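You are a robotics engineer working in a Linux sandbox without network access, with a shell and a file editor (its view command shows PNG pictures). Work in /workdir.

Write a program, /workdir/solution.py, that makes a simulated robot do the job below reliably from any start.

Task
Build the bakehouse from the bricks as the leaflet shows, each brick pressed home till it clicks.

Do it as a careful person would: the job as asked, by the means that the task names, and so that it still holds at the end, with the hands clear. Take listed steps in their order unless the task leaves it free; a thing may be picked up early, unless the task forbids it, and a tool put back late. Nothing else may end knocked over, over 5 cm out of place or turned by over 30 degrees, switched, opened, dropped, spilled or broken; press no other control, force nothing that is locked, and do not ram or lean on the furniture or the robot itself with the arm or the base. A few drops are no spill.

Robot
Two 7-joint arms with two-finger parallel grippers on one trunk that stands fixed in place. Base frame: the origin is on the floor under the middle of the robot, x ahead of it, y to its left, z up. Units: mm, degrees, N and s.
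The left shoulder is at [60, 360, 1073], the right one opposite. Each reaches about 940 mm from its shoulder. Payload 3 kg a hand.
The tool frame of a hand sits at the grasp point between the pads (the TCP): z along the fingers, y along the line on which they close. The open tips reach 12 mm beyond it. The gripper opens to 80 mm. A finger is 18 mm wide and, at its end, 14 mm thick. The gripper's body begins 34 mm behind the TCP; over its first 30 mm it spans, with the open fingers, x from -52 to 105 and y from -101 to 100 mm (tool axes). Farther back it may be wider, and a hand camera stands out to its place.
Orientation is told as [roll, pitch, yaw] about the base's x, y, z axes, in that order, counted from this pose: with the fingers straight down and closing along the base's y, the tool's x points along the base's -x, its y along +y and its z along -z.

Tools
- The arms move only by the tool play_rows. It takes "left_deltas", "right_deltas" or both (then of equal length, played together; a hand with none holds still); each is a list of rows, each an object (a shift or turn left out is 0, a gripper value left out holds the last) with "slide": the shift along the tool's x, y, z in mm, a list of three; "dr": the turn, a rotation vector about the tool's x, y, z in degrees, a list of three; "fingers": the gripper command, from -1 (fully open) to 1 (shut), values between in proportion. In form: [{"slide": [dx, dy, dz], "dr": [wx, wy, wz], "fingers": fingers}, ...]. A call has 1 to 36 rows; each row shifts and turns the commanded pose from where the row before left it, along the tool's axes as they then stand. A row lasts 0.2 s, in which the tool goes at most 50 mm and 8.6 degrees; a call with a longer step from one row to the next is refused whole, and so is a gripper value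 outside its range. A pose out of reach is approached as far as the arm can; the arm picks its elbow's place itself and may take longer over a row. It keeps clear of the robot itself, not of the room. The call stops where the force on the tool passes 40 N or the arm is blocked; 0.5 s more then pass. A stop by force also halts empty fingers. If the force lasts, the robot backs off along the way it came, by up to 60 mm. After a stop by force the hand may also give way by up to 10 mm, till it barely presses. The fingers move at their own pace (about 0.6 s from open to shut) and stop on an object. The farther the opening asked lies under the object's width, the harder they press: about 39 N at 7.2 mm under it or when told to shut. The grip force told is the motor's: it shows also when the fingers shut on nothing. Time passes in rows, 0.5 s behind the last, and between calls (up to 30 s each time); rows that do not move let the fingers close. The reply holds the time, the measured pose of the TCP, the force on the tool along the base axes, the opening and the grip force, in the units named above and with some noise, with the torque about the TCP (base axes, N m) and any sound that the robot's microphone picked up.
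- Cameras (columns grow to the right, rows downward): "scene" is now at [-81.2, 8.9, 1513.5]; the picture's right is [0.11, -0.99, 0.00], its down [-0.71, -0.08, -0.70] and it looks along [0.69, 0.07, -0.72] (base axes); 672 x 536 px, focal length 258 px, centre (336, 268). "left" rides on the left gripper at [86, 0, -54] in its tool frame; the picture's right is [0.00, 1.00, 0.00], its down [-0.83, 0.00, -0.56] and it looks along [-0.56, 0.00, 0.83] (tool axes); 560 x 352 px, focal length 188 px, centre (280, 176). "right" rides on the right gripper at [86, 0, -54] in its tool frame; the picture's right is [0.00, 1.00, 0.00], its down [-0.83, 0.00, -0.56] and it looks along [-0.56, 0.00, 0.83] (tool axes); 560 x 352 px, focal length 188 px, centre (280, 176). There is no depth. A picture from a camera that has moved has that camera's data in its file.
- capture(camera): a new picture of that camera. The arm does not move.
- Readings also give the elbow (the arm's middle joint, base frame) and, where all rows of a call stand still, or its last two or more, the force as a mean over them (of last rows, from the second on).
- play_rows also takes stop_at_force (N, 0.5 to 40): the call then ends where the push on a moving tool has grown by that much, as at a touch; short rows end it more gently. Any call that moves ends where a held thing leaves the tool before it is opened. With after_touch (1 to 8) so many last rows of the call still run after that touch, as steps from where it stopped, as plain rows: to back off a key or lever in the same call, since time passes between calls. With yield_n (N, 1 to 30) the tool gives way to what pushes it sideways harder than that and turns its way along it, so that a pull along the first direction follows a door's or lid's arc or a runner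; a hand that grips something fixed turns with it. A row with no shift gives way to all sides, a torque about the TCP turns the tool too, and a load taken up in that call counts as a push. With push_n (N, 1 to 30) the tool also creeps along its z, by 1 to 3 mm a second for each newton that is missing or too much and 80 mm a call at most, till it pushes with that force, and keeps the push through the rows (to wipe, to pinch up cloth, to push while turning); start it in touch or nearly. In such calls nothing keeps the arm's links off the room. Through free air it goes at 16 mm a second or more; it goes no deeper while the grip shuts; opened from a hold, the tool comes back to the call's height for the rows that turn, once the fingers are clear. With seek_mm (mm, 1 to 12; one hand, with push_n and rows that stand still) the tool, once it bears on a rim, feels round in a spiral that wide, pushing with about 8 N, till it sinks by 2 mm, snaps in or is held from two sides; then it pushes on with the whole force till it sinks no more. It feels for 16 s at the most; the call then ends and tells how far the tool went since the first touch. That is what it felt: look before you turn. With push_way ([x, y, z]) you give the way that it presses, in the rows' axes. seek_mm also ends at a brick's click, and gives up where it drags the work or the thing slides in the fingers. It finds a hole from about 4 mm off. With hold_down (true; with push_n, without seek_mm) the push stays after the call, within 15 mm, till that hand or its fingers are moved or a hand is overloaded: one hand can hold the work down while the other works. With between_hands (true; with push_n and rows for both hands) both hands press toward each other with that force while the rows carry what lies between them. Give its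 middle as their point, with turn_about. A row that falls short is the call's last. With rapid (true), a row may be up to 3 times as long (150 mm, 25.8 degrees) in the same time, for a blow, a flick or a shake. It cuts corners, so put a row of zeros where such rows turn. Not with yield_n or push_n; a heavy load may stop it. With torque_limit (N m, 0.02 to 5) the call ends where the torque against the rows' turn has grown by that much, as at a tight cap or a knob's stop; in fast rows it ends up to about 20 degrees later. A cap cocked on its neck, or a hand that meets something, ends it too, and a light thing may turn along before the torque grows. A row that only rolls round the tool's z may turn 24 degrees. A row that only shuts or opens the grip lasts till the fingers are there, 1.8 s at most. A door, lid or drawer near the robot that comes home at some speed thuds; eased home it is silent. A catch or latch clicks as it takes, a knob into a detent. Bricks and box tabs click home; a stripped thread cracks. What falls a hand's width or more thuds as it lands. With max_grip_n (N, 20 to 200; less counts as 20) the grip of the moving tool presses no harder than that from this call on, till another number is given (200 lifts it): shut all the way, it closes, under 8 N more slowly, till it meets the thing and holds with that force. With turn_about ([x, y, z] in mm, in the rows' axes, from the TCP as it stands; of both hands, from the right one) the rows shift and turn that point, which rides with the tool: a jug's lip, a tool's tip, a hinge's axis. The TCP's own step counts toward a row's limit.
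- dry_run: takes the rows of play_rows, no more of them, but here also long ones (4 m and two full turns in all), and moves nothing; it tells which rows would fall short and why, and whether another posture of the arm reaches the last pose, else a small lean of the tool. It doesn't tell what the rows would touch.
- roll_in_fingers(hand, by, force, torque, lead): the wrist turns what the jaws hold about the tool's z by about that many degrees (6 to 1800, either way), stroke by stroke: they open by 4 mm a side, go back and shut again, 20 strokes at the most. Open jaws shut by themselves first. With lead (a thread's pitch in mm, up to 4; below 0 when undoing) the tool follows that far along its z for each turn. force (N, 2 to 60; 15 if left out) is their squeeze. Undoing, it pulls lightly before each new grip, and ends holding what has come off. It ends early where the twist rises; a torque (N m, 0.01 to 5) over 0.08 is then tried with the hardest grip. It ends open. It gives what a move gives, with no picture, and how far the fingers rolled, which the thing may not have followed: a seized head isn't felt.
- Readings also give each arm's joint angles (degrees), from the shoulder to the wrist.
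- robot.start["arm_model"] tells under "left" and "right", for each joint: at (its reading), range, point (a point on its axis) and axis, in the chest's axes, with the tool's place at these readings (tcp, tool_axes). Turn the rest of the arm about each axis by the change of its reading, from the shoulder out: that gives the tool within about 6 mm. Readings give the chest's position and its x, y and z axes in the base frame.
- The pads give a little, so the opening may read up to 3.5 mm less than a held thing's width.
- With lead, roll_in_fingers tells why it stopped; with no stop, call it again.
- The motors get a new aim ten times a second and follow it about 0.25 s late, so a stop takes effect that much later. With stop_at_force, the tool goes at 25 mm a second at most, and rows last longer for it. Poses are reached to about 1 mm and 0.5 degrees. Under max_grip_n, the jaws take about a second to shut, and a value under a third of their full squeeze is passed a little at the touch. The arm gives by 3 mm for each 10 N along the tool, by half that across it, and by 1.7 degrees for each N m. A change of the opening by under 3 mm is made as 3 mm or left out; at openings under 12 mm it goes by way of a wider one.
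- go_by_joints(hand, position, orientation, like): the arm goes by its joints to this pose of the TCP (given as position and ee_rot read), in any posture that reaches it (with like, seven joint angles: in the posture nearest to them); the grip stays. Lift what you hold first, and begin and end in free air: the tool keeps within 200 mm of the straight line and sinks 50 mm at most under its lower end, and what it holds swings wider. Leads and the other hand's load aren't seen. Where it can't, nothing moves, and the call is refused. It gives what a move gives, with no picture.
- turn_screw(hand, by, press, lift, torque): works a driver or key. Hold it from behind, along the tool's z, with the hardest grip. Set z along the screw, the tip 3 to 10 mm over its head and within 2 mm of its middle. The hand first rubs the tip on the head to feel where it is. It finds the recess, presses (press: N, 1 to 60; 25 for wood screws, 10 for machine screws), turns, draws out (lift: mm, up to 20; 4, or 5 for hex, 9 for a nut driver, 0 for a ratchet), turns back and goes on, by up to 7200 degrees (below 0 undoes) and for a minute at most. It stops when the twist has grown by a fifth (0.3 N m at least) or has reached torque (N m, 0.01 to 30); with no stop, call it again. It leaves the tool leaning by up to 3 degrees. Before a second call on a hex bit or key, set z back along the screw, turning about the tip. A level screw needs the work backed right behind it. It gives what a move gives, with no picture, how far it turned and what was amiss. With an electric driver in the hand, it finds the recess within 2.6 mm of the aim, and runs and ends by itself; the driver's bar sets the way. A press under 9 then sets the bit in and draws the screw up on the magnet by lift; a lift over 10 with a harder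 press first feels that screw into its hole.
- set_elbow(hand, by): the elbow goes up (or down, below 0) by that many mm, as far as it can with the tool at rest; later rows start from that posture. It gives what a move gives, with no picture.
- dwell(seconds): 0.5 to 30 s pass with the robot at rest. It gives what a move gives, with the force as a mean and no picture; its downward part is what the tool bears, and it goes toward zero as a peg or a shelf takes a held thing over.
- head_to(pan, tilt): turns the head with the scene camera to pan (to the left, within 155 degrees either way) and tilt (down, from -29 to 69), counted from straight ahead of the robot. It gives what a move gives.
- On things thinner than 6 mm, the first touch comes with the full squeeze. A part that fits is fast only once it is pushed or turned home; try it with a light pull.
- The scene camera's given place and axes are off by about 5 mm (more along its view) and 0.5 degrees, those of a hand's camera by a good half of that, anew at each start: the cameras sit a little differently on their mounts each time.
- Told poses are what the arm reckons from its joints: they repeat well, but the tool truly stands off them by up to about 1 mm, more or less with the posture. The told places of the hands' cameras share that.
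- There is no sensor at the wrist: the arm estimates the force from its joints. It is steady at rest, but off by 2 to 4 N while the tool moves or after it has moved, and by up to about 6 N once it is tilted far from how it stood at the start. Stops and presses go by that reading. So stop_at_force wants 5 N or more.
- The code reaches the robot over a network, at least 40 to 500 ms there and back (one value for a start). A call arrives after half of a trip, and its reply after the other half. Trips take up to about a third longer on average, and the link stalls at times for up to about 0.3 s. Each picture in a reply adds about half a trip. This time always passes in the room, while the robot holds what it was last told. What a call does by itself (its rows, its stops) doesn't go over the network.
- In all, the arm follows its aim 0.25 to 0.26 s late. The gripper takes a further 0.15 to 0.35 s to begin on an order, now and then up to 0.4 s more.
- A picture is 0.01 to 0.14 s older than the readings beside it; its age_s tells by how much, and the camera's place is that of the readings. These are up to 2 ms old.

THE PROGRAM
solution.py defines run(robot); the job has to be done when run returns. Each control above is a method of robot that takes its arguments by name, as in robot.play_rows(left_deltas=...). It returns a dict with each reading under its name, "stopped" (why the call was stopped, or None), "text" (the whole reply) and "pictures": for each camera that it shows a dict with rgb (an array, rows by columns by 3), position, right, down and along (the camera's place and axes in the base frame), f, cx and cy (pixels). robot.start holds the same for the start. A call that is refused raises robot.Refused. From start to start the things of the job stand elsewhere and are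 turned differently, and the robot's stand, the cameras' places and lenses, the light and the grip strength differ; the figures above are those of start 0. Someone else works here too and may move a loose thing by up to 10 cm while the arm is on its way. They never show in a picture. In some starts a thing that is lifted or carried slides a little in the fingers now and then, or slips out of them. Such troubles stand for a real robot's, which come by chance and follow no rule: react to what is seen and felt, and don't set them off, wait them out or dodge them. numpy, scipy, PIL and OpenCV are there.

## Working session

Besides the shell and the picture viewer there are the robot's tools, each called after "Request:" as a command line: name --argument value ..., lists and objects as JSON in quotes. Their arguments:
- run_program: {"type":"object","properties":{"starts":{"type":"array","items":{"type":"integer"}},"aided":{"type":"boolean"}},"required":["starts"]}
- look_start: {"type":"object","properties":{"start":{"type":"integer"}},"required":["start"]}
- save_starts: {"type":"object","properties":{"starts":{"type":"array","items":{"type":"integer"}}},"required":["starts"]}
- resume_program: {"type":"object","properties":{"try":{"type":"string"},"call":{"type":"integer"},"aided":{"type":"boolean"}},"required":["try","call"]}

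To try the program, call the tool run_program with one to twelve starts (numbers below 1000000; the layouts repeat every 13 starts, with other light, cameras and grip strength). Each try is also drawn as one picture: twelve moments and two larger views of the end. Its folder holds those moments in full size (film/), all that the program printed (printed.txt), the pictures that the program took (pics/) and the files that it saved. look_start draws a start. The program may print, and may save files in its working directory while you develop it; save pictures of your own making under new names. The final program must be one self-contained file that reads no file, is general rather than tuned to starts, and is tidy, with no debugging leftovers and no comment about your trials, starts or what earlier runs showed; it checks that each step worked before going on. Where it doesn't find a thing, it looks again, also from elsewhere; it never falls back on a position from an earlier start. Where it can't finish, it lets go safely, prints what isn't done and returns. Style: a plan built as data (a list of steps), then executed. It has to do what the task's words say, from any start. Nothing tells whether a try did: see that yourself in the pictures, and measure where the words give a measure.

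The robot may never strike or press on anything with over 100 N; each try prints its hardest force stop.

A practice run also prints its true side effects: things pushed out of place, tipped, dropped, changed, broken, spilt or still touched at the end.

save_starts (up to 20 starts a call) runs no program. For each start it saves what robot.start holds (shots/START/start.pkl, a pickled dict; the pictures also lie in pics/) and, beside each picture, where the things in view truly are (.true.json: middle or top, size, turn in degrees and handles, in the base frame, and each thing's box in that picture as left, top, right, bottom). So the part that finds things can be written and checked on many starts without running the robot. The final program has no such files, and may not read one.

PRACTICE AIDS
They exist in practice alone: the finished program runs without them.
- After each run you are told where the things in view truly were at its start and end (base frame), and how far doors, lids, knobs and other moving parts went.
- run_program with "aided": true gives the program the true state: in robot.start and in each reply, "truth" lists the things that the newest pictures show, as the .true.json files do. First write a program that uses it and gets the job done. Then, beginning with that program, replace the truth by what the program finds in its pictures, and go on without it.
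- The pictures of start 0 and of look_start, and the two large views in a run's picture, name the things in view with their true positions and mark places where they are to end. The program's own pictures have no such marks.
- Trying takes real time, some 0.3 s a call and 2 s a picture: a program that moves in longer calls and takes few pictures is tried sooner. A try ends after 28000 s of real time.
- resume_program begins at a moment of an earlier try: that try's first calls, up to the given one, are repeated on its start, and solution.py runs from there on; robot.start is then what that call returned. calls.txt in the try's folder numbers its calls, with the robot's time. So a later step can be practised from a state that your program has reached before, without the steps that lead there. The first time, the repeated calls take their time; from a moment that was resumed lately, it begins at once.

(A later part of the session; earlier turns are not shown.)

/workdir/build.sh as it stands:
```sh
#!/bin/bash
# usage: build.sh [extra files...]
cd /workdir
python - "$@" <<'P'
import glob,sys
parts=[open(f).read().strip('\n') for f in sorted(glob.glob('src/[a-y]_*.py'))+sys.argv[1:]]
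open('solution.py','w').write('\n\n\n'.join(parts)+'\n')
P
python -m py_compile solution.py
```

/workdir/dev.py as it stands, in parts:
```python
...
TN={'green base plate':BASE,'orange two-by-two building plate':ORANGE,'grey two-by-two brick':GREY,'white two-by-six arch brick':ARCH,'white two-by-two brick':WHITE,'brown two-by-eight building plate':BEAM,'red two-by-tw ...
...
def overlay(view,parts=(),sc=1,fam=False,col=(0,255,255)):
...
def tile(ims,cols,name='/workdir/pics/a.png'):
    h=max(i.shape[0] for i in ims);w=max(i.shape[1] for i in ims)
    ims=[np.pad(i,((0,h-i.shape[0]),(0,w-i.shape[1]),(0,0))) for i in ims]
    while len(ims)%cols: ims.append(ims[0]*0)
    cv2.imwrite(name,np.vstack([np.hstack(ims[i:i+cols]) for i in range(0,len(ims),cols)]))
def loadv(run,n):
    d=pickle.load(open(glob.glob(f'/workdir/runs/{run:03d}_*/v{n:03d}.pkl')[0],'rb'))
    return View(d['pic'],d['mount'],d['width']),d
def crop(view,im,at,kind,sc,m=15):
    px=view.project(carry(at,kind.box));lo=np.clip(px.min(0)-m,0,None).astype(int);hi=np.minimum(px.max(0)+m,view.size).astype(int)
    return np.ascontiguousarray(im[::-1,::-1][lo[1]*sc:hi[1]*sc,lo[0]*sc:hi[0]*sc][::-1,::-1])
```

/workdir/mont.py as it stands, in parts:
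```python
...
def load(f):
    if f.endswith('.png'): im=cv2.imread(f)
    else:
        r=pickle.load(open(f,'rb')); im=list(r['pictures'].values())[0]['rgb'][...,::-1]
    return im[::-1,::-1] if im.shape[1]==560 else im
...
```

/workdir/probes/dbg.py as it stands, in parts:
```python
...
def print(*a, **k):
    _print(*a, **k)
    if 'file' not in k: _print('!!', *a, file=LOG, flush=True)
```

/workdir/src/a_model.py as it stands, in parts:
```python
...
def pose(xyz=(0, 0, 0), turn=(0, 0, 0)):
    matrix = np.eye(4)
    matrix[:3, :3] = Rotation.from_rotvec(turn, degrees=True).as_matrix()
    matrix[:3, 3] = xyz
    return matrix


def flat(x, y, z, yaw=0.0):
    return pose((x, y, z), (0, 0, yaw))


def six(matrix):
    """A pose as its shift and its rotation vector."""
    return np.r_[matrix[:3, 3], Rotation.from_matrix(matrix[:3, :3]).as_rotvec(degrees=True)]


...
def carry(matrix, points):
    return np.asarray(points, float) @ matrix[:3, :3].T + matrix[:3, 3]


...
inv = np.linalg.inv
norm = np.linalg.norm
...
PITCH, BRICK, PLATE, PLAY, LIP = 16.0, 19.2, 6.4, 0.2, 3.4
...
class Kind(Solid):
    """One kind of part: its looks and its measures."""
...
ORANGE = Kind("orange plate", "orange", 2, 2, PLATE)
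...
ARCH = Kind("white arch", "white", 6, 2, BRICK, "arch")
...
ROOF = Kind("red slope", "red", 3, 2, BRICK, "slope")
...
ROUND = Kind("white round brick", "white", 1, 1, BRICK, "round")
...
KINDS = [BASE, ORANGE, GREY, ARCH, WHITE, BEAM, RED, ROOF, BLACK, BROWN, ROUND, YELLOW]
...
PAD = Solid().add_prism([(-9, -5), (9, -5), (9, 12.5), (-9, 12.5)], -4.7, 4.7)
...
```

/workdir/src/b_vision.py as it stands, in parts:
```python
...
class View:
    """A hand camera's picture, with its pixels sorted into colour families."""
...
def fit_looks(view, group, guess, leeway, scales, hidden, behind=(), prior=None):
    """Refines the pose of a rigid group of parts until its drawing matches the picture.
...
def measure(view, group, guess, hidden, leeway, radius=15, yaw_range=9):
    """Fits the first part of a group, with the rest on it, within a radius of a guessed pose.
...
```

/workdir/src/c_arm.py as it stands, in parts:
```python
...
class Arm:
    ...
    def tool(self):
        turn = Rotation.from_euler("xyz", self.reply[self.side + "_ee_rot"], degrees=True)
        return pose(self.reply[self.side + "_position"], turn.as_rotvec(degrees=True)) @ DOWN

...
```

Request:
run_program --starts '[9]' --aided true

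```text
start 9: the program ran to its end; ended at 385 s after 167 calls; force stops 0; side effects: none; picture: runs/014_start9/film.png
truly, at the start (base frame, mm): green base plate middle [629.0, -289.0, 745.0], turned -90.0 degrees; orange two-by-two building plate middle [832.0, 298.0, 745.0], turned -47.0 degrees; grey two-by-two brick middle [595.0, -432.0, 752.0], turned -100.0 degrees; grey two-by-two brick middle [778.0, -80.0, 752.0], turned 115.0 degrees; white two-by-six arch brick middle [831.0, 5.0, 752.0], turned 52.0 degrees; white two-by-two brick middle [786.0, -281.0, 752.0], turned -147.0 degrees; white two-by-two brick middle [695.0, 239.0, 752.0], turned 61.0 degrees; brown two-by-eight building plate middle [643.0, 361.0, 745.0], turned 93.0 degrees; red two-by-two brick middle [654.0, -520.0, 752.0], turned 6.0 degrees; red two-by-three sloped brick middle [706.0, -99.0, 752.0], turned 135.0 degrees; red two-by-three sloped brick middle [798.0, -192.0, 752.0], turned 15.0 degrees; black two-by-two brick middle [759.0, -525.0, 752.0], turned -67.0 degrees; brown two-by-two brick middle [748.0, 51.0, 752.0], turned -133.0 degrees; yellow two-by-two sloped brick middle [861.0, -451.0, 752.0], turned -35.0 degrees; white round brick middle [588.0, -52.0, 752.0], turned 157.0 degrees
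truly, at the end (base frame, mm): green base plate middle [628.0, -171.0, 745.0], turned -91.0 degrees; orange two-by-two building plate middle [833.0, 310.0, 745.0], turned -48.0 degrees; grey two-by-two brick middle [595.0, -432.0, 752.0], turned -100.0 degrees; grey two-by-two brick middle [778.0, -80.0, 752.0], turned 115.0 degrees; white two-by-six arch brick middle [831.0, 5.0, 752.0], turned 52.0 degrees; white two-by-two brick middle [786.0, -281.0, 752.0], turned -147.0 degrees; white two-by-two brick middle [695.0, 239.0, 752.0], turned 61.0 degrees; brown two-by-eight building plate middle [643.0, 361.0, 745.0], turned 93.0 degrees; red two-by-two brick middle [654.0, -520.0, 752.0], turned 6.0 degrees; red two-by-three sloped brick middle [724.0, -30.0, 752.0], turned 156.0 degrees; red two-by-three sloped brick middle [798.0, -192.0, 752.0], turned 15.0 degrees; black two-by-two brick middle [759.0, -525.0, 752.0], turned -67.0 degrees; brown two-by-two brick middle [748.0, 51.0, 752.0], turned -133.0 degrees; yellow two-by-two sloped brick middle [861.0, -451.0, 752.0], turned -35.0 degrees; white round brick middle [588.0, -52.0, 752.0], turned 157.0 degrees
Step 2: the left hand didn't get where it was sent.
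Step 2: the left hand didn't get where it was sent.
Step 2: the left hand didn't get where it was sent.
Step 2: the left hand didn't get where it was sent.
Step 2: the left hand didn't get where it was sent.
Step 2: the left hand didn't get where it was sent.
Stopped: the orange plate couldn't be built in.
```

```bash
cd /workdir; cut -c1-330 runs/014_start9/log.txt | sed -n '16,100p' | grep -v 'look v0[01]'
```

```text
  measure white brick (array([693.79, 240.37, 741.38,   0.05,  -0.62, -29.13]), np.float32(0.32))
  measure white brick None
  mount [-0.55  0.74  1.28  0.33 -0.    0.  ] target [694.18 239.69 740.84   0.     0.   -28.76] discord 0.91 5
  measure green base plate (array([ 629.98, -290.19,  746.46,    0.28,   -0.2 ,  -90.19]), np.float32(0.75))
  measure green base plate (array([ 633.49, -288.62,  746.72,   -0.24,   -0.42,  -89.87]), np.float32(0.36))
  measure green base plate (array([ 628.8 , -289.68,  746.42,   -0.05,    0.63,  -90.12]), np.float32(0.66))
  measure green base plate (array([ 629.16, -292.46,  746.74,   -0.42,    0.32,  -89.94]), np.float32(0.48))
  measure green base plate (array([ 628.02, -287.29,  745.65,    0.03,    0.38,  -90.13]), np.float32(0.75))
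  measure green base plate (array([ 626.02, -288.19,  746.27,    0.53,    0.43,  -89.95]), np.float32(0.31))
  measure green base plate (array([ 630.39, -285.14,  746.18,    0.76,   -0.37,  -89.95]), np.float32(0.35))
  mount [-0.02 -0.47  7.2   0.05 -0.4  -0.26] target [ 629.66 -288.67  739.79    0.      0.    -89.93] discord 1.02 7
  look v020 right at [ 589.7 -293.1  940.5] -173 cam-tcp [-0.56  0.59  0.31] cpu 23
  measure green base plate (array([ 629.48, -287.06,  739.39,   -0.05,    0.1 ,  -89.75]), np.float32(0.74))
MAP 740.3165014008266 [('orange plate', [831.0, 298.0], np.float64(1.0)), ('red slope', [799.0, -192.0], np.float64(1.0)), ('white brick', [786.0, -284.0], np.float64(1.0)), ('grey brick', [779.0, -79.0], np.float64(1.0)), ('brown brick', [750.0, 52.0], np.float64(1.0)), ('red slope', [708.0, -100.0], np.float64(1.0)), ('white b
  look v021 right at [705.7 -96.4 812.3] 131 cam-tcp [-0.15  0.66  0.33] cpu 24
  examine red slope -> red slope [706.76 -98.89 742.16   0.     0.   134.21] 0.53 | red two-by-three sloped br [706.0, -99.0, 752.0] 135.0
PERFORM Carry right red slope [706.76 -98.89 134.21] tilt 0 [720.   -30.   164.21]
   play r 10 {'stop_at_force': 7} t 132.6 at [ 710.3 -101.3  756.2] off [ 0.2  -0.86 -0.38  0.    0.    0.01] F [1.5, 2.7, 0.3] w 40.0 None []
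   play r 1 {} t 134.1 at [ 710.4 -101.3  756.5] off [ 0.27 -0.93 -0.68  0.    0.    0.01] F [1.7, 2.7, 0.4] w 30.9 None []
  look v022 right at [ 710.  -101.   791.3] 134 cam-tcp [0.05 0.07 0.39] cpu 25
  load [-5.74 -0.21 17.18] (np.float64(0.46439857691928765), array([-0.03, -0.68,  0.  ])) 0.54
   play r 8 {} t 138.5 at [725.  -31.6 790.1] off [-0.27  0.   -2.55  0.17  0.02  0.08] F [1.0, 1.4, 0.5] w 30.9 None []
   play r 9 {'stop_at_force': 7} t 140.8 at [725.  -33.5 783.8] off [  0.53   1.82 -27.24   0.17   0.02   0.08] F [0.3, 1.3, 0.9] w 30.9 None ['right hand out of reach, approached as far as the arm can: row 2 (row 2: joint 1, 2 at its end (1 is at the shoulder); short by 6.0 mm and 0.0 degrees)']
   play r 1 {} t 142.1 at [725.1 -33.8 783.7] off [ 0.17  0.26  0.1  -0.3  -0.   -0.  ] F [-0.4, 1.3, 1.0] w 41.0 None []
  look v023 right at [ 629.2 -286.9  819.2] 45 cam-tcp [-0.05  0.23  0.46] cpu 26
  measure green base plate (array([ 628.81, -288.69,  740.29,   -0.04,    0.25,  -89.92]), np.float32(0.35))
PERFORM Drag right green base plate [ 628.81 -288.69  -89.92] tilt 0 [  0. 120.   0.]
   play r 9 {'stop_at_force': 7} t 155.7 at [ 628.9 -288.   763.5] off [-0.55  0.42 -7.08  0.    0.3  -0.22] F [0.4, 1.5, 1.6] w 56.0 stopped in row 8 (right hand): the force on the tool changed by as much as was asked; the commanded pose now lies on the row's line, as far along as the tool got []
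   play r 25 {'push_n': 7} t 161.5 at [ 628.8 -169.   763.2] off [ 0.78 -0.63  0.3  -0.2  -0.1  -0.  ] F [-0.6, -0.6, 6.5] w 55.9 None []
   play r 2 {} t 162.7 at [ 628.3 -168.5  805.3] off [ 0.76  0.07  3.2   0.2  -0.3   0.5 ] F [0.3, 1.0, -0.5] w 56.0 None []
  look v024 right at [ 591.  -182.2  941.1] -161 cam-tcp [0.02 0.04 0.29] cpu 28
  measure green base plate (array([ 628.85, -168.91,  739.81,   -0.31,    0.03,  -90.82]), np.float32(0.78))
  look v025 left at [830.6 297.  810.4] -139 cam-tcp [-0.68  1.14 -2.01] cpu 29
  examine orange plate -> orange plate [831.59 299.62 739.73   0.     0.   -47.24] 0.3 | orange two-by-two building [832.0, 298.0, 745.0] -47.0
PERFORM Carry left orange plate [831.59 299.62 -47.24] tilt 0 step
   play l 9 {'stop_at_force': 7} t 191.0 at [830.3 299.2 754.5] off [-1.24 -0.57  0.82  0.3   0.    0.16] F [0.1, 0.1, 0.7] w 40.0 None []
   play l 1 {} t 192.2 at [830.3 299.3 754.6] off [-1.17 -0.64  0.72  0.3   0.    0.16] F [0.1, 0.1, 0.7] w 30.7 None []
  look v026 left at [829.9 299.3 789.4] -137 cam-tcp [ 0.1   0.37 -0.57] cpu 30
  load [-0.77 -0.16 14.75] (np.float64(-0.42556386728251433), array([-0.22, -1.19,  0.  ])) 0.48
   play l 17 {} t 197.2 at [717.4  28.7 792.4] off [182.84  68.15   4.61  -0.41  -0.53  18.35] F [-1.5, 1.6, -0.2] w 30.7 None ['left hand out of reach, approached as far as the arm can: row 10 (row 10: joint 1, 2 at its end (1 is at the shoulder); short by 8.0 mm and 1.0 degrees)']
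   play l 10 {'stop_at_force': 7} t 204.5 at [832.1 299.5 755.1] off [-0.15  0.21 -1.03  0.07  0.01  0.14] F [-1.6, 1.6, 2.2] w 30.7 None []
   play l 1 {} t 205.9 at [831.8 299.3 754.6] off [-0.52  0.16 -0.54  0.07  0.01  0.14] F [-1.6, 1.6, -0.3] w 40.7 None []
!! Step 2: the left hand didn't get where it was sent.
   play l 1 {} t 208.8 at [831.8 299.2 799.1] off [-0.6   0.23 -0.04  0.07  0.01  0.14] F [-1.2, 2.3, 0.9] w 48.8 None []
  look v027 left at [792.1 302.8 915.3] 176 cam-tcp [ 0.1   0.53 -0.66] cpu 30
  look v028 left at [831.7 299.7 810.3] -137 cam-tcp [-0.03  0.31 -0.29] cpu 31
  examine orange plate -> orange plate [832.63 300.91 740.     0.     0.   -47.73] 0.3 | orange two-by-two building [833.0, 300.0, 745.0] -48.0
PERFORM Carry left orange plate [832.63 300.91 -47.73] tilt 0 step
   play l 9 {'stop_at_force': 7} t 224.9 at [832.7 300.1 755.2] off [-0.49  0.64  0.12  0.2  -0.1   0.07] F [-1.4, 1.5, 2.4] w 40.0 None []
   play l 1 {} t 226.3 at [832.8 300.2 755.4] off [-0.35  0.64 -0.08  0.2  -0.1   0.07] F [-1.5, 1.5, 2.3] w 30.7 None []
  look v029 left at [832.4 300.3 790. ] -138 cam-tcp [-0.03  0.26  0.11] cpu 32
  load [-2.15 -0.2  15.79] (np.float64(-0.1924415590338472), array([ 0.  , -1.41,  0.  ])) 0.49
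   play l 17 {} t 231.3 at [718.9  30.2 794.5] off [182.8   70.38   4.54  -0.33  -0.8   18.89] F [-1.6, 2.3, 0.2] w 30.7 None ['left hand out of reach, approached as far as the arm can: row 10 (row 10: joint 1, 2 at its end (1 is at the shoulder); short by 8.0 mm and 1.0 degrees)']
   play l 10 {'stop_at_force': 7} t 238.7 at [833.1 302.3 756.3] off [-0.45 -0.91 -1.16  0.11 -0.01 -0.62] F [-1.3, -1.2, 0.8] w 30.7 None []
   play l 1 {} t 240.1 at [833.2 302.4 756.5] off [-0.3  -0.92 -1.35  0.1  -0.01 -0.12] F [-1.5, -0.6, 0.8] w 40.7 None []
!! Step 2: the left hand didn't get where it was sent.
   play l 1 {} t 242.9 at [833.2 302.6 801.3] off [-0.17 -1.07 -1.15  0.1  -0.01 -0.12] F [-1.4, 0.7, -0.8] w 48.8 None []
  look v030 left at [792.9 304.9 916.8] 176 cam-tcp [ 0.17  0.72 -0.33] cpu 32
  look v031 left at [831.7 300.9 811.6] -137 cam-tcp [-0.16  0.73 -0.53] cpu 34
  examine orange plate -> orange plate [832.72 302.94 739.91   0.     0.   -47.97] 0.31 | orange two-by-two building [833.0, 302.0, 745.0] -48.0
PERFORM Carry left orange plate [832.72 302.94 -47.97] tilt 0 step
   play l 9 {'stop_at_force': 7} t 259.3 at [831.9 304.  756.5] off [ 0.1  -1.34 -1.18  0.1   0.2  -0.17] F [-1.7, 2.4, 1.1] w 40.0 None []
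   play l 1 {} t 260.8 at [831.9 304.  756.8] off [ 0.1  -1.34 -1.48  0.1   0.2  -0.17] F [-1.2, 2.6, 1.3] w 30.4 None []
  look v032 left at [831.6 303.3 791.3] -138 cam-tcp [0.18 0.65 0.56] cpu 35
  load [-1.69 -0.17 16.98] (np.float64(-0.378148160189212), array([ 0.15, -1.1 , -0.  ])) 0.46
   play l 17 {} t 265.6 at [719.3  29.3 796.3] off [182.56  70.26   3.12  -0.26  -0.34  18.5 ] F [-0.7, 1.5, 0.0] w 30.4 None ['left hand out of reach, approached as far as the arm can: row 10 (row 10: joint 1, 2 at its end (1 is at the shoulder); short by 7.0 mm and 0.0 degrees)']
   play l 10 {'stop_at_force': 7} t 273.0 at [832.9 304.6 757.2] off [-0.11 -1.25 -0.88 -0.04  0.2  -0.65] F [-0.8, 2.6, 4.5] w 30.4 None []
   play l 1 {} t 274.4 at [833.  304.5 755.8] off [-0.13 -1.11  0.52 -0.04  0.2  -0.65] F [-1.2, 2.2, 4.1] w 40.3 None []
!! Step 2: the left hand didn't get where it was sent.
   play l 1 {} t 277.1 at [832.9 304.1 801.6] off [-0.45 -0.88 -0.28 -0.04  0.2  -0.65] F [-0.3, 1.7, -0.4] w 48.4 None []
  look v033 left at [792.7 307.  915.3] 176 cam-tcp [-0.01  0.34 -0.33] cpu 35
  look v034 left at [832.  303.9 810.5] -137 cam-tcp [-0.74  0.04 -0.84] cpu 36
  examine orange plate -> orange plate [832.67 305.25 739.81   0.     0.   -47.72] 0.29 | orange two-by-two building [833.0, 304.0, 745.0] -48.0
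```

```bash
cd /workdir; python - <<'E'
from dev import *
st=pickle.load(open('shots/9/start.pkl','rb'))
for s in('left','right'):
    m=st['arm_model'][s];print(m.keys() if hasattr(m,'keys') else type(m))
    for k,v in m.items():
        if isinstance(v,list) and isinstance(v[0],dict):
            for j in v: print('  ',j)
        else: print(k,v)
E
grep -n "" runs/014_start9/calls.txt | sed -n '50,56p' | cut -c1-200; cat runs/011_start3/printed.txt | cut -c1-150 | head -30
```

```text
dict_keys(['at', 'range', 'point', 'axis', 'slides', 'tcp', 'tool_axes'])
at [19.24, -7.17, 5.16, 130.44, 0.75, 56.75, 23.97]
range [[-164.0, 164.0], [-99.0, 99.0], [-164.0, 164.0], [6.0, 174.0], [-164.0, 164.0], [-33.0, 179.0], [-209.0, 119.0]]
point [[60.0, 360.0, 0.0], [60.0, 360.0, 0.0], [22.8, 373.0, 313.5], [97.3, 339.1, 323.8], [431.6, 189.5, 181.9], [431.6, 189.5, 181.9], [511.9, 153.8, 74.8]]
axis [[0.0, 0.0, -1.0], [0.3295, 0.9441, 0.0], [0.1178, -0.0411, -0.9922], [0.4125, 0.9109, 0.0112], [-0.7639, 0.3391, 0.5491], [0.4059, 0.9139, 0.0003], [0.0007, -0.0006, 1.0]]
slides [False, False, False, False, False, False, False]
tcp [511.8, 153.9, -25.2]
tool_axes [[-1.0, -0.0003, 0.0007], [-0.0003, 1.0, 0.0006], [-0.0007, 0.0006, -1.0]]
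dict_keys(['at', 'range', 'point', 'axis', 'slides', 'tcp', 'tool_axes'])
at [7.49, -27.01, 5.74, 148.96, 3.22, 57.85, 11.06]
range [[-164.0, 164.0], [-99.0, 99.0], [-164.0, 164.0], [6.0, 174.0], [-164.0, 164.0], [-33.0, 179.0], [-209.0, 119.0]]
point [[60.0, -360.0, 0.0], [60.0, -360.0, 0.0], [-82.3, -378.7, 281.5], [-10.9, -361.0, 318.8], [350.8, -286.4, 185.0], [350.8, -286.4, 185.0], [437.4, -269.5, 78.2]]
axis [[0.0, 0.0, 1.0], [-0.1303, 0.9915, 0.0], [-0.4503, -0.0592, 0.8909], [-0.218, 0.9749, -0.0454], [0.8323, 0.1614, -0.5303], [-0.189, 0.982, 0.0022], [0.0017, 0.0026, -1.0]]
slides [False, False, False, False, False, False, False]
tcp [437.6, -269.2, -21.8]
tool_axes [[-1.0, 0.0028, -0.0016], [0.0028, 1.0, 0.0026], [0.0017, 0.0026, -1.0]]
50:50 134.1 s play_rows
51:51 135.3 s play_rows
52:52 135.6 s capture
53:53 138.5 s play_rows
54:54 139.5 s play_rows
55:55 140.8 s play_rows
56:56 142.1 s play_rows
left [-31.0, 20.8, 13.7, 131.6, -49.8, -8.2, -148.3] -189
left [30.6, 20.5, -28.3, 132.8, -41.3, -8.3, -130.4] -171
left [54.5, 27.5, -33.3, 122.6, -30.5, 2.6, -121.6] -156
green base plate [51.6, 60.6, -34.1, 72.6, 35.5, 57.2, 6.2] 22 46 [-0.3 -0.1 -0.5 -0.   0.  -0.1]
orange two-by-two buil [16.7, 34.3, -7.3, 111.7, 6.9, 34.2, -177.4] -173 173 [ 0.4  0.4 -0.7  0.2  0.2  0.3]
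white two-by-six arch  [28.2, 30.5, -25.9, 123.8, 25.6, 30.8, -106.7] -89 231 [-0.6  0.2  0.9 -0.1  0.  -0.2]
white two-by-two brick [35.9, 62.4, -44.2, 77.3, 46.0, 58.8, 30.4] 52 61 [ 0.1 -0.1  0.5 -0.1 -0.1 -0. ]
brown two-by-eight bui [18.0, 66.2, -5.5, 52.1, 5.5, 61.9, -183.0] -181 3 [-0.3  0.3  0.3  0.2  0.   0.1]
brown two-by-two brick [53.2, 35.9, -36.0, 119.8, 36.1, 35.2, -52.0] -28 216 [ 0.1 -0.1  0.5 -0.3 -0.1 -0.1]
right [-31.9, 20.9, 14.7, 131.6, -49.4, -7.9, -149.0] -189
right [29.8, 20.2, -27.8, 133.2, -41.5, -8.4, -130.6] -171
right [54.2, 27.3, -33.1, 122.8, -30.6, 2.6, -121.4] -156
green base plate [36.0, 57.2, -11.0, 76.8, -13.3, 27.7, -130.4] -146 53 [-0.2  0.9 -0.5 -0.2 -0.2  0.1]
grey two-by-two brick [40.7, 44.6, -50.4, 117.6, 52.2, 43.5, 38.0] 71 214 [ 0.2 -1.  -0.2 -0.1  0.2  0.1]
grey two-by-two brick [33.2, 48.7, -17.6, 87.2, 18.4, 46.8, -84.4] -74 83 [-0.3  0.9 -0.2 -0.  -0.2 -0. ]
white two-by-two brick [12.4, 42.0, -0.6, 97.0, 0.9, 40.8, -170.7] -170 114 [-0.9  0.5 -0.2  0.2  0.2 -0. ]
unreachable red two-by-two brick
red two-by-three slope [26.1, 61.9, -22.2, 70.9, -0.3, 34.0, -125.8] -135 38 [-0.6 -0.   0.2  0.  -0.4  0.2]
red two-by-three slope [11.0, 70.1, -10.3, 61.0, -8.3, 11.1, -154.6] -168 17 [-0.5  0.6 -0.9 -0.  -0.3  0. ]
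black two-by-two brick [32.6, 34.9, -29.4, 117.5, 29.6, 34.8, -86.4] -66 202 [ 0.5  0.9  0.3  0.1 -0.  -0.2]
unreachable yellow two-by-two sloped brick
white round brick [47.4, 37.2, -13.3, 107.5, 13.2, 36.8, -115.0] -107 156 [-0.3  0.8  0.6 -0.1  0.1 -0.1]
```

```bash
cd /workdir; cat > probes/p3.py <<'E'
def run(robot):
    print(robot.start['text'][:1500])
E
./build.sh probes/p3.py
```

```text
(no output)
```

Request:
resume_program --try "014_start9" --call 55

```text
start 9: the program ran to its end; ended at 141 s after 0 calls; force stops 0; side effects: bakehouse is still touched; picture: runs/015_start9/film.png
truly, at the start (base frame, mm): green base plate middle [629.0, -289.0, 745.0], turned -90.0 degrees; orange two-by-two building plate middle [832.0, 298.0, 745.0], turned -47.0 degrees; grey two-by-two brick middle [595.0, -432.0, 752.0], turned -100.0 degrees; grey two-by-two brick middle [778.0, -80.0, 752.0], turned 115.0 degrees; white two-by-six arch brick middle [831.0, 5.0, 752.0], turned 52.0 degrees; white two-by-two brick middle [786.0, -281.0, 752.0], turned -147.0 degrees; white two-by-two brick middle [695.0, 239.0, 752.0], turned 61.0 degrees; brown two-by-eight building plate middle [643.0, 361.0, 745.0], turned 93.0 degrees; red two-by-two brick middle [654.0, -520.0, 752.0], turned 6.0 degrees; red two-by-three sloped brick middle [706.0, -99.0, 752.0], turned 135.0 degrees; red two-by-three sloped brick middle [798.0, -192.0, 752.0], turned 15.0 degrees; black two-by-two brick middle [759.0, -525.0, 752.0], turned -67.0 degrees; brown two-by-two brick middle [748.0, 51.0, 752.0], turned -133.0 degrees; yellow two-by-two sloped brick middle [861.0, -451.0, 752.0], turned -35.0 degrees; white round brick middle [588.0, -52.0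, 752.0], turned 157.0 degrees
truly, at the end (base frame, mm): green base plate middle [629.0, -289.0, 745.0], turned -90.0 degrees; orange two-by-two building plate middle [832.0, 298.0, 745.0], turned -47.0 degrees; grey two-by-two brick middle [595.0, -432.0, 752.0], turned -100.0 degrees; grey two-by-two brick middle [778.0, -80.0, 752.0], turned 115.0 degrees; white two-by-six arch brick middle [831.0, 5.0, 752.0], turned 52.0 degrees; white two-by-two brick middle [786.0, -281.0, 752.0], turned -147.0 degrees; white two-by-two brick middle [695.0, 239.0, 752.0], turned 61.0 degrees; brown two-by-eight building plate middle [643.0, 361.0, 745.0], turned 93.0 degrees; red two-by-three sloped brick middle [721.0, -32.0, 779.0], turned 164.0 degrees; red two-by-three sloped brick middle [798.0, -192.0, 752.0], turned 15.0 degrees; black two-by-two brick middle [759.0, -525.0, 752.0], turned -67.0 degrees; brown two-by-two brick middle [748.0, 51.0, 752.0], turned -133.0 degrees; yellow two-by-two sloped brick middle [861.0, -451.0, 752.0], turned -35.0 degrees; white round brick middle [588.0, -52.0, 752.0], turned 157.0 degrees; brick leaflet middle [1106.0, -190.0, 873.0], turned -82.0 degrees
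t: 140.8
left_position: [449.8, 419.9, 1000.0]
left_ee_rot: [0.0, 0.1, -0.1]
left_wrist_force: [-1.2, 0.6, 0.4]
left_torque: [0.05, -0.25, 0.11]
left_width: 0.0
left_finger_force: 29.4
left_joint angles: [124.4, 30.0, -133.0, 151.0, 26.9, 53.9, -29.5]
left_elbow: [47.9, 235.9, 1374.9]
right_position: [725.2, -33.4, 783.9]
right_ee_rot: [-0.2, 0.7, 164.6]
right_wrist_force: [0.3, 1.3, 0.9]
right_torque: [-0.07, -0.19, -0.16]
right_width: 30.9
right_finger_force: 37.9
right_joint angles: [163.5, -99.0, -90.2, 70.7, -99.0, 86.4, -110.1]
right_elbow: [383.0, -369.0, 1023.0]
right hand out of reach, approached as far as the arm can: row 2 (row 2: joint 1, 2 at its end (1 is at the shoulder); short by 6.0 mm and 0.0 degrees)
right joints allow a turn about the tool's z of: [220.0, -90.0]
chest position: [0.1, -0.2, 1073.0]
chest axes: [[1.0, 0.0, 0.0], [0.0, 1.0, 0.0], [0.0, 0.0, 1.0]]
head pan, tilt: [-1.7, 44.4]
```

```bash
cd /workdir; python - <<'E'
from dev import *
ims=[]
for n,kind in((26,ORANGE),(22,ROOF)):
    v,d=loadv(14,n);g=v.tool@d['load'][1]
    pads=[(PAD,v.tool@pose((0,s*(kind.half[1]+4.7),0))) for s in(-1,1)]
    for lw in ((3,.5,2,.7,4,.7),(3,.5,2,.3,.2,.7)):
        f=fit_looks(v,[(kind,np.eye(4))],g,lw,(2.2,1.5,1,.7,.7),np.zeros_like(v.hand),pads)
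        print(six(inv(g)@f.pose),f.misfit,np.sqrt(np.diag(inv(f.information))))
    ims+=[crop(v,overlay(v,[],7),f.pose,kind,7,10),crop(v,overlay(v,[(kind,f.pose)],7),f.pose,kind,7,10)]
tile(ims,2)
E
```

```text
[ 1.94 -0.16 -0.47  0.22 -1.19  0.43] 0.48414806 [0.24 0.06 0.16 0.29 0.25 0.27]
[ 1.58 -0.17 -0.3   0.07 -0.28  0.24] 0.486966 [0.19 0.06 0.13 0.29 0.24 0.27]
[ 1.48 -0.21 -0.99  0.03 -0.68 -0.46] 0.543523 [0.06 0.09 0.1  0.16 0.17 0.21]
[ 1.46 -0.21 -1.26  0.02 -0.02 -0.53] 0.5403104 [0.07 0.11 0.13 0.18 0.24 0.25]
```

View /workdir/pics/a.png

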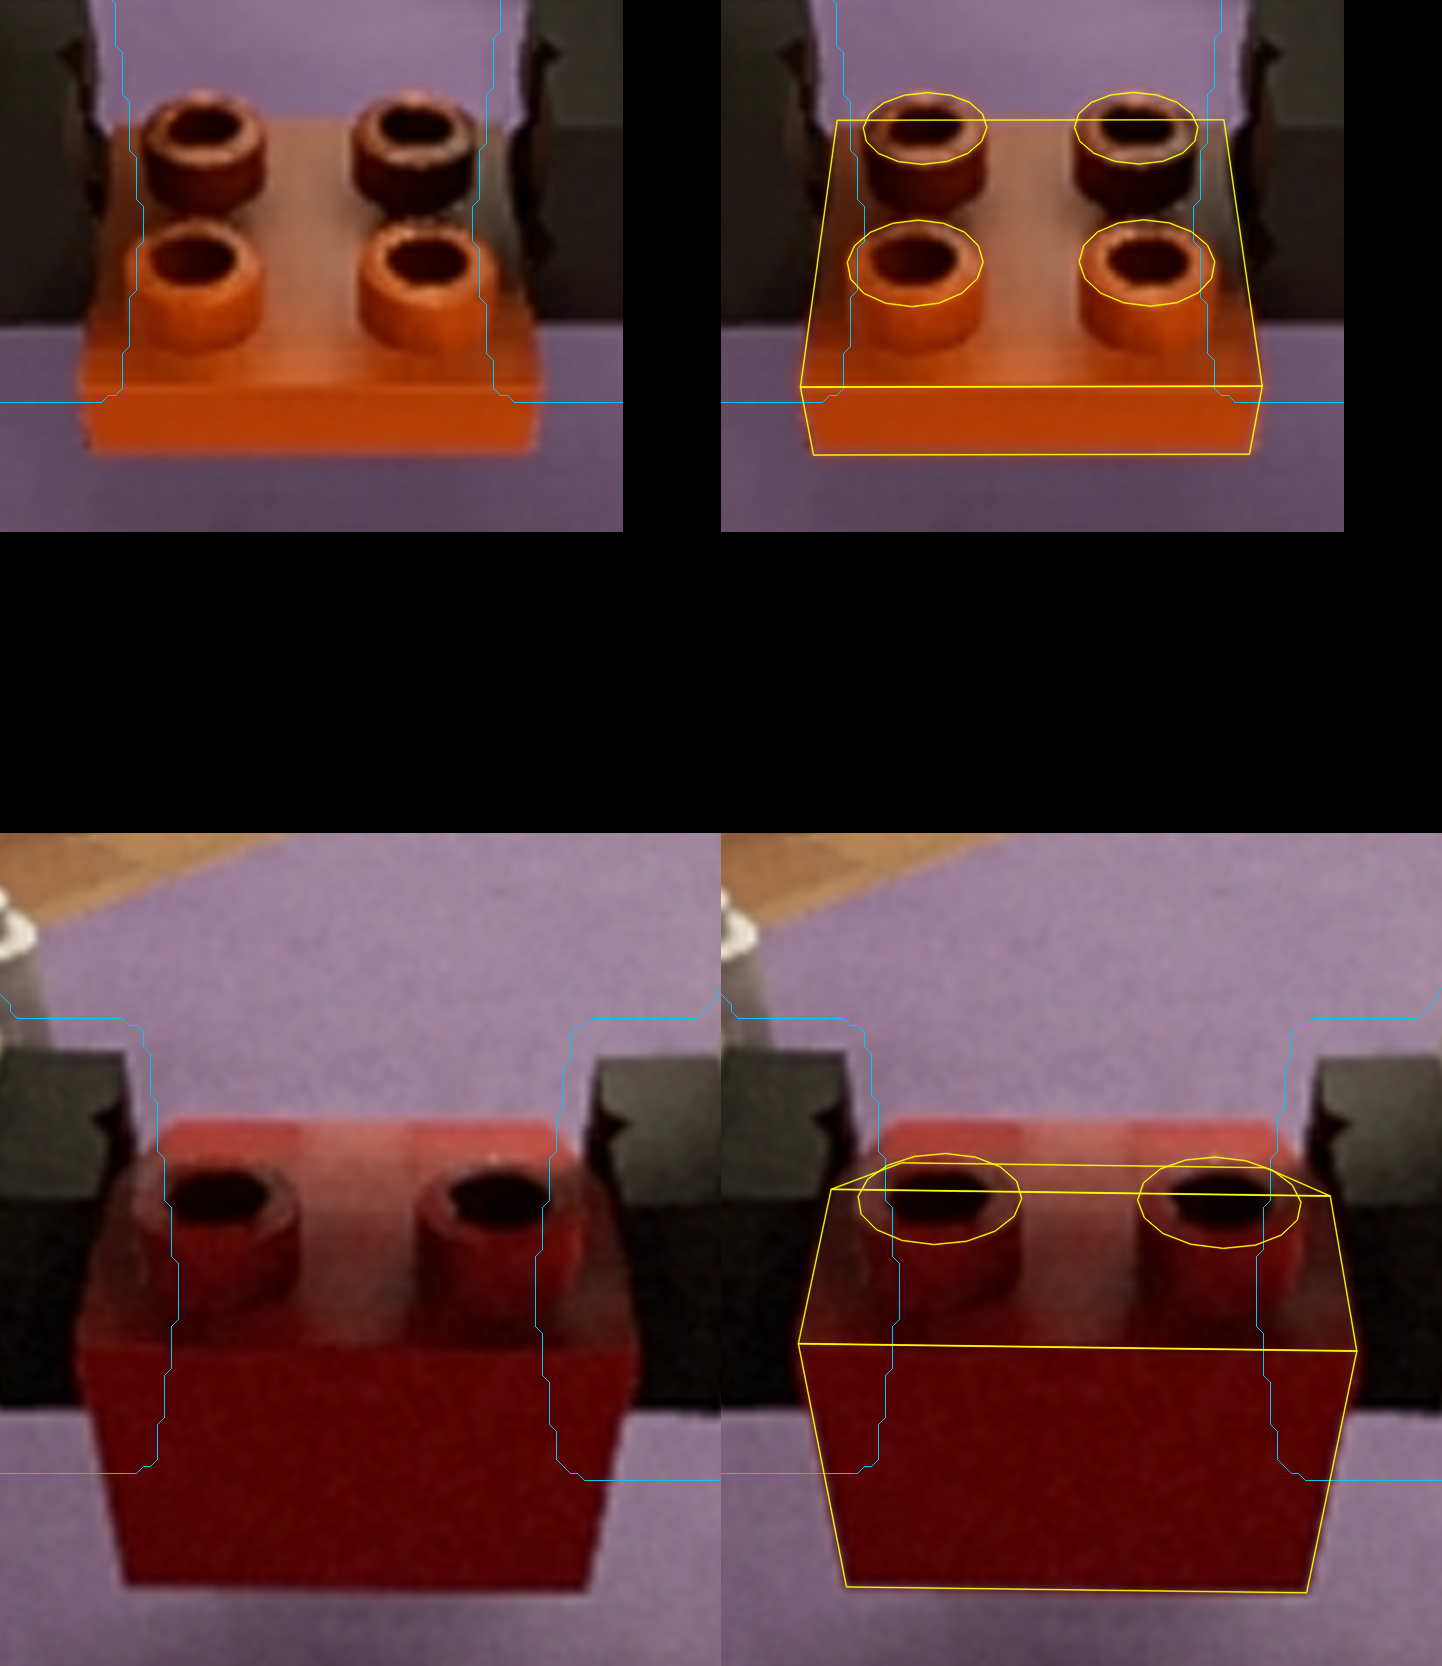

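View /workdir/pics/m_scene.png

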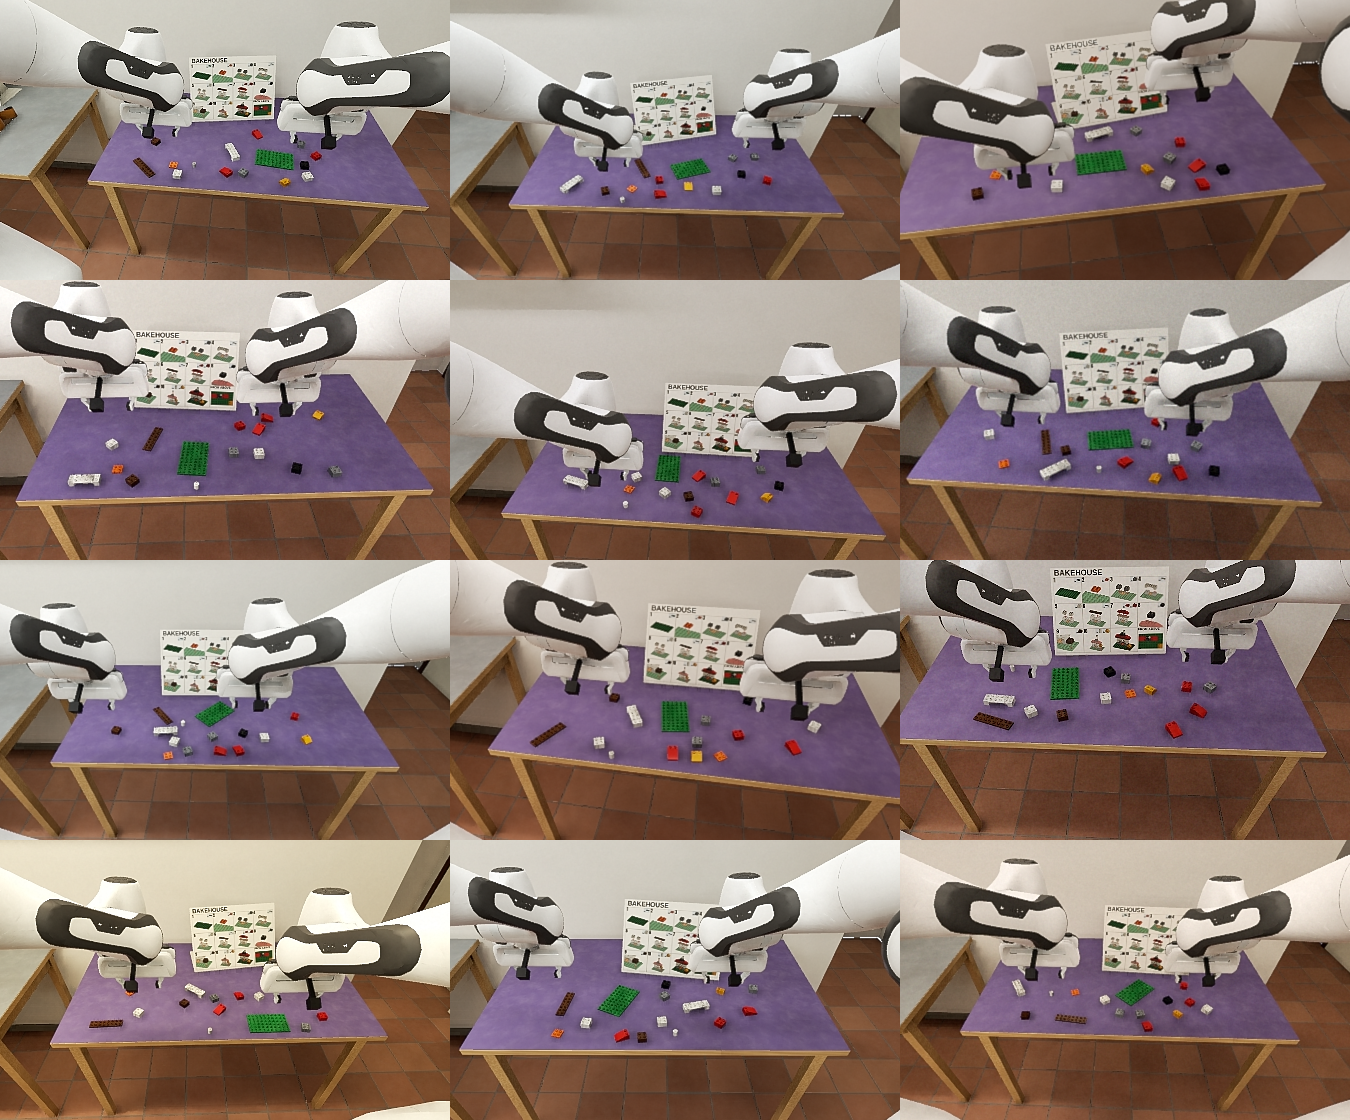

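```bash
cd /workdir; cat > t14.py <<'E'
import dev
from dev import *
ims=[];res={}
for f in sorted(glob.glob('runs/011_*/v*.pkl')):
    d=pickle.load(open(f,'rb'))
    v=View(d['pic'],np.eye(4),d['width'])
    for t in d['truth']:
        if 'slope' in t['name'] and norm(np.array(t['centre'])-v.eye)<190:
            k0=TN[t['name']];out=[]
            g=flat(*t['centre'][:2],740,t['yaw'])
            f0=measure(v,[(k0,np.eye(4))],g,v.blind,(10,10,10,0,0,10))
            if not f0: continue
            for lip in (2,3.4,5,6.4,8,9.6):
                dev.LIP=lip
                k=Kind('x','red',3 if k0 is ROOF else 2,2,BRICK,'slope')
                ft=fit_looks(v,[(k,np.eye(4))],f0.pose,(10,10,10,0,0,10),(1.2,.8,.7,.7),v.blind);out.append(ft.misfit)
            dev.LIP=3.4
            e=carry(inv(g),v.eye)
            print(f[9:],k0.name,t['size'],round(np.degrees(np.arctan2(e[1],e[0]))),np.array(out))
            if abs(e[1])>abs(e[0]): ims+=[crop(v,overlay(v,[],7),f0.pose,k0,7,6),crop(v,overlay(v,[(k0,f0.pose)],7),f0.pose,k0,7,6)]
tile(ims[:8],4)
E
python t14.py
```

```text
start15/v012.pkl red slope [48.0, 32.0, 23.0] 16 [0.38 0.38 0.36 0.34 0.34 0.35]
start15/v012.pkl yellow slope [32.0, 32.0, 23.0] -34 [0.47 0.43 0.36 0.29 0.34 0.43]
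start15/v014.pkl red slope [48.0, 32.0, 23.0] 42 [0.43 0.39 0.34 0.31 0.37 0.42]
start15/v014.pkl red slope [48.0, 32.0, 23.0] 137 [0.62 0.58 0.45 0.36 0.37 0.54]
start15/v016.pkl red slope [48.0, 32.0, 23.0] 179 [0.47 0.5  0.49 0.46 0.46 0.5 ]
start15/v016.pkl red slope [48.0, 32.0, 23.0] -39 [0.43 0.4  0.37 0.35 0.35 0.46]
start15/v017.pkl red slope [48.0, 32.0, 23.0] -179 [0.4  0.42 0.36 0.3  0.33 0.4 ]
start15/v019.pkl yellow slope [32.0, 32.0, 23.0] 179 [0.39 0.4  0.37 0.32 0.36 0.45]
start3/v014.pkl red slope [48.0, 32.0, 23.0] 26 [0.49 0.47 0.36 0.22 0.45 0.47]
start3/v016.pkl red slope [48.0, 32.0, 23.0] -106 [0.32 0.31 0.3  0.29 0.29 0.33]
start36/v015.pkl red slope [48.0, 32.0, 23.0] -125 [0.63 0.68 0.5  0.32 0.4  0.5 ]
start36/v016.pkl red slope [48.0, 32.0, 23.0] -179 [0.42 0.45 0.39 0.32 0.32 0.42]
start36/v016.pkl yellow slope [32.0, 32.0, 23.0] -152 [0.43 0.44 0.43 0.37 0.37 0.48]
```

View /workdir/pics/a.png

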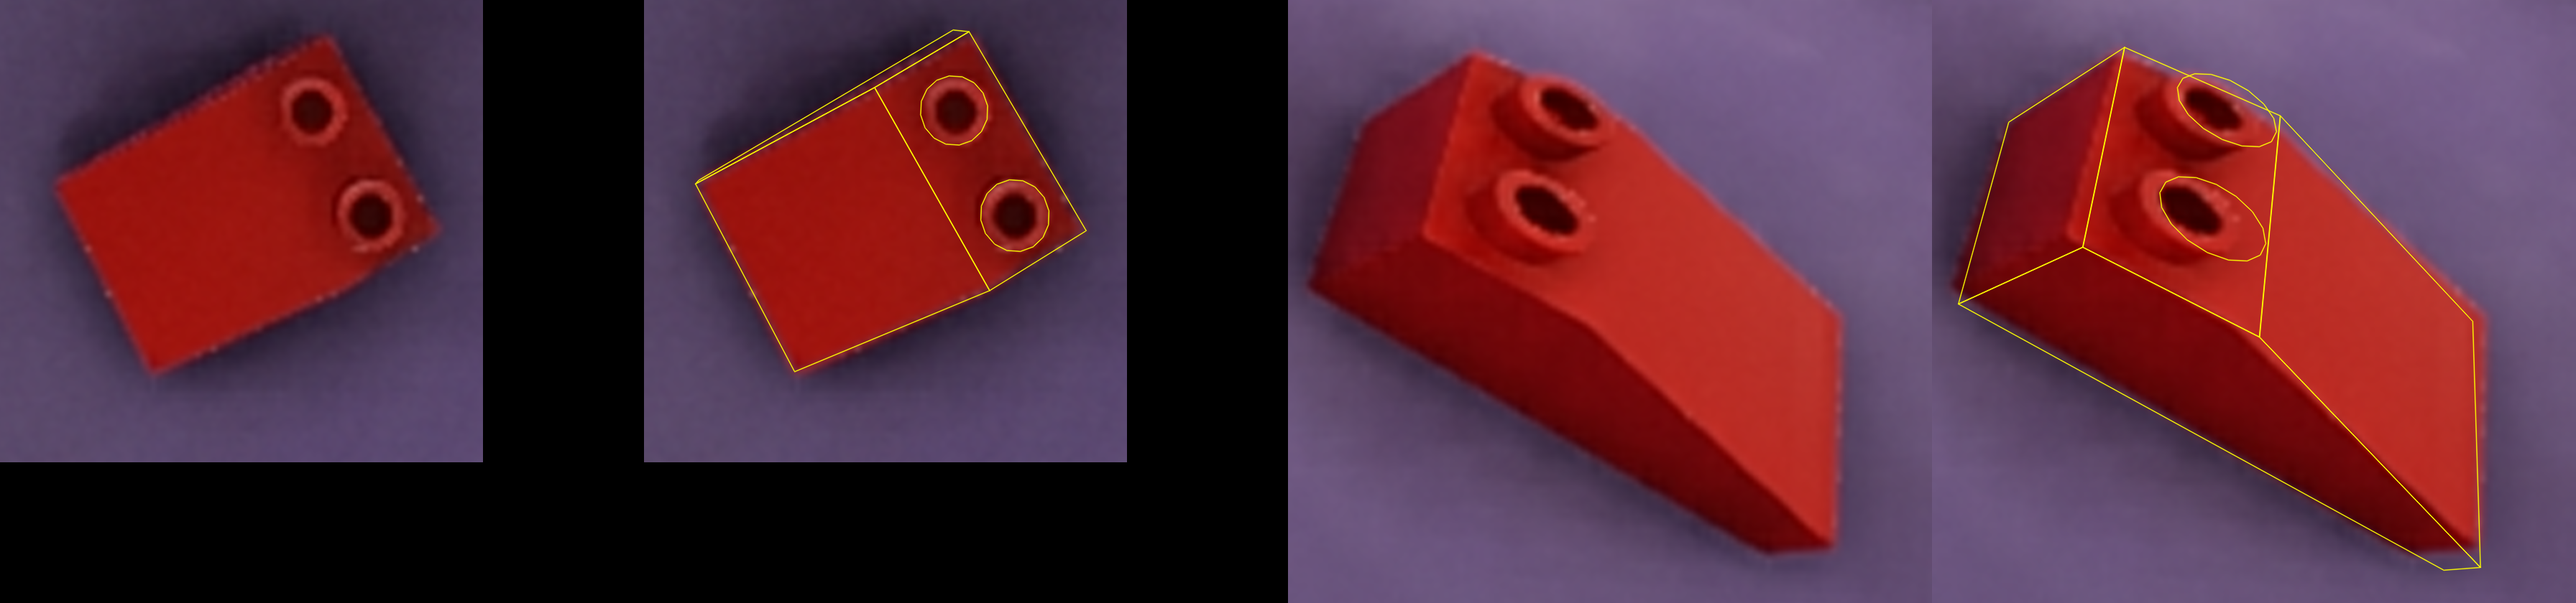

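```bash
cd /workdir; cat > t15.py <<'E'
import dev
from dev import *
dev.LIP=6.4
SPEC={k:(k.name,k.colour,round(k.half[0]/8),round(k.half[1]/8),k.height,k.form) for k in KINDS}
cases=[]
for f in sorted(glob.glob('runs/011_*/v*.pkl')):
    d=pickle.load(open(f,'rb'))
    v=View(d['pic'],np.eye(4),d['width'])
    for t in d['truth']:
        if t['name'] in TN and 'base' not in t['name'] and norm(np.array(t['centre'])-v.eye)<185:
            k0=TN[t['name']]
            f0=measure(v,[(Kind(*SPEC[k0]),np.eye(4))],flat(*t['centre'][:2],740,t['yaw']),v.blind,(10,10,10,0,0,10))
            if f0 and f0.misfit<0.55: cases.append((v,k0,f0.pose))
print(len(cases))
def score(sel,make=None):
    K={k:(make or Kind)(*SPEC[k]) for k in KINDS}
    return np.mean([fit_looks(v,[(K[k],np.eye(4))],p,(10,10,10,0,0,10),(.8,.7,.7),v.blind).misfit for v,k,p in cases if sel(k)])
for name,vals,sel in (('LIP',(5.8,6.2,6.6,7,7.4),lambda k:k.form=='slope'),('PLAY',(0,.1,.2,.35,.5),lambda k:k.half[0]<20 and k.form=='block'),('STUD_HEIGHT',(3.6,3.9,4.2,4.5,4.8),lambda k:k.half[0]<20 and k.form=='block'),('STUD_RADIUS',(4.3,4.5,4.68,4.9),lambda k:k.half[0]<20 and k.form=='block'),('HOLE_RADIUS',(2.5,2.7,2.85,3,3.2),lambda k:k.half[0]<20 and k.form=='block'),('PLAY',(0,.2,.5,.8),lambda k:k.form=='round')):
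    old=getattr(dev,name);out=[]
    for x in vals: setattr(dev,name,x);out.append(score(sel))
    setattr(dev,name,old);print(name,vals,np.round(np.array(out)*1000))
ims=[]
for v,k,p in cases:
    if k in(ARCH,ROUND): ims+=[crop(v,overlay(v,[(k,p)],4),p,k,4,6)];print(k.name)
tile(ims[:6],3)
E
python t15.py
```

```text
58
LIP (5.8, 6.2, 6.6, 7, 7.4) [341. 328. 321. 324. 337.]
PLAY (0, 0.1, 0.2, 0.35, 0.5) [313. 305. 302. 300. 310.]
STUD_HEIGHT (3.6, 3.9, 4.2, 4.5, 4.8) [326. 306. 302. 312. 333.]
STUD_RADIUS (4.3, 4.5, 4.68, 4.9) [339. 310. 302. 310.]
HOLE_RADIUS (2.5, 2.7, 2.85, 3, 3.2) [326. 303. 302. 312. 340.]
PLAY (0, 0.2, 0.5, 0.8) [310. 309. 329. 378.]
white round brick
white round brick
white arch
white arch
white round brick
white round brick
white arch
white arch
white round brick
white round brick
```

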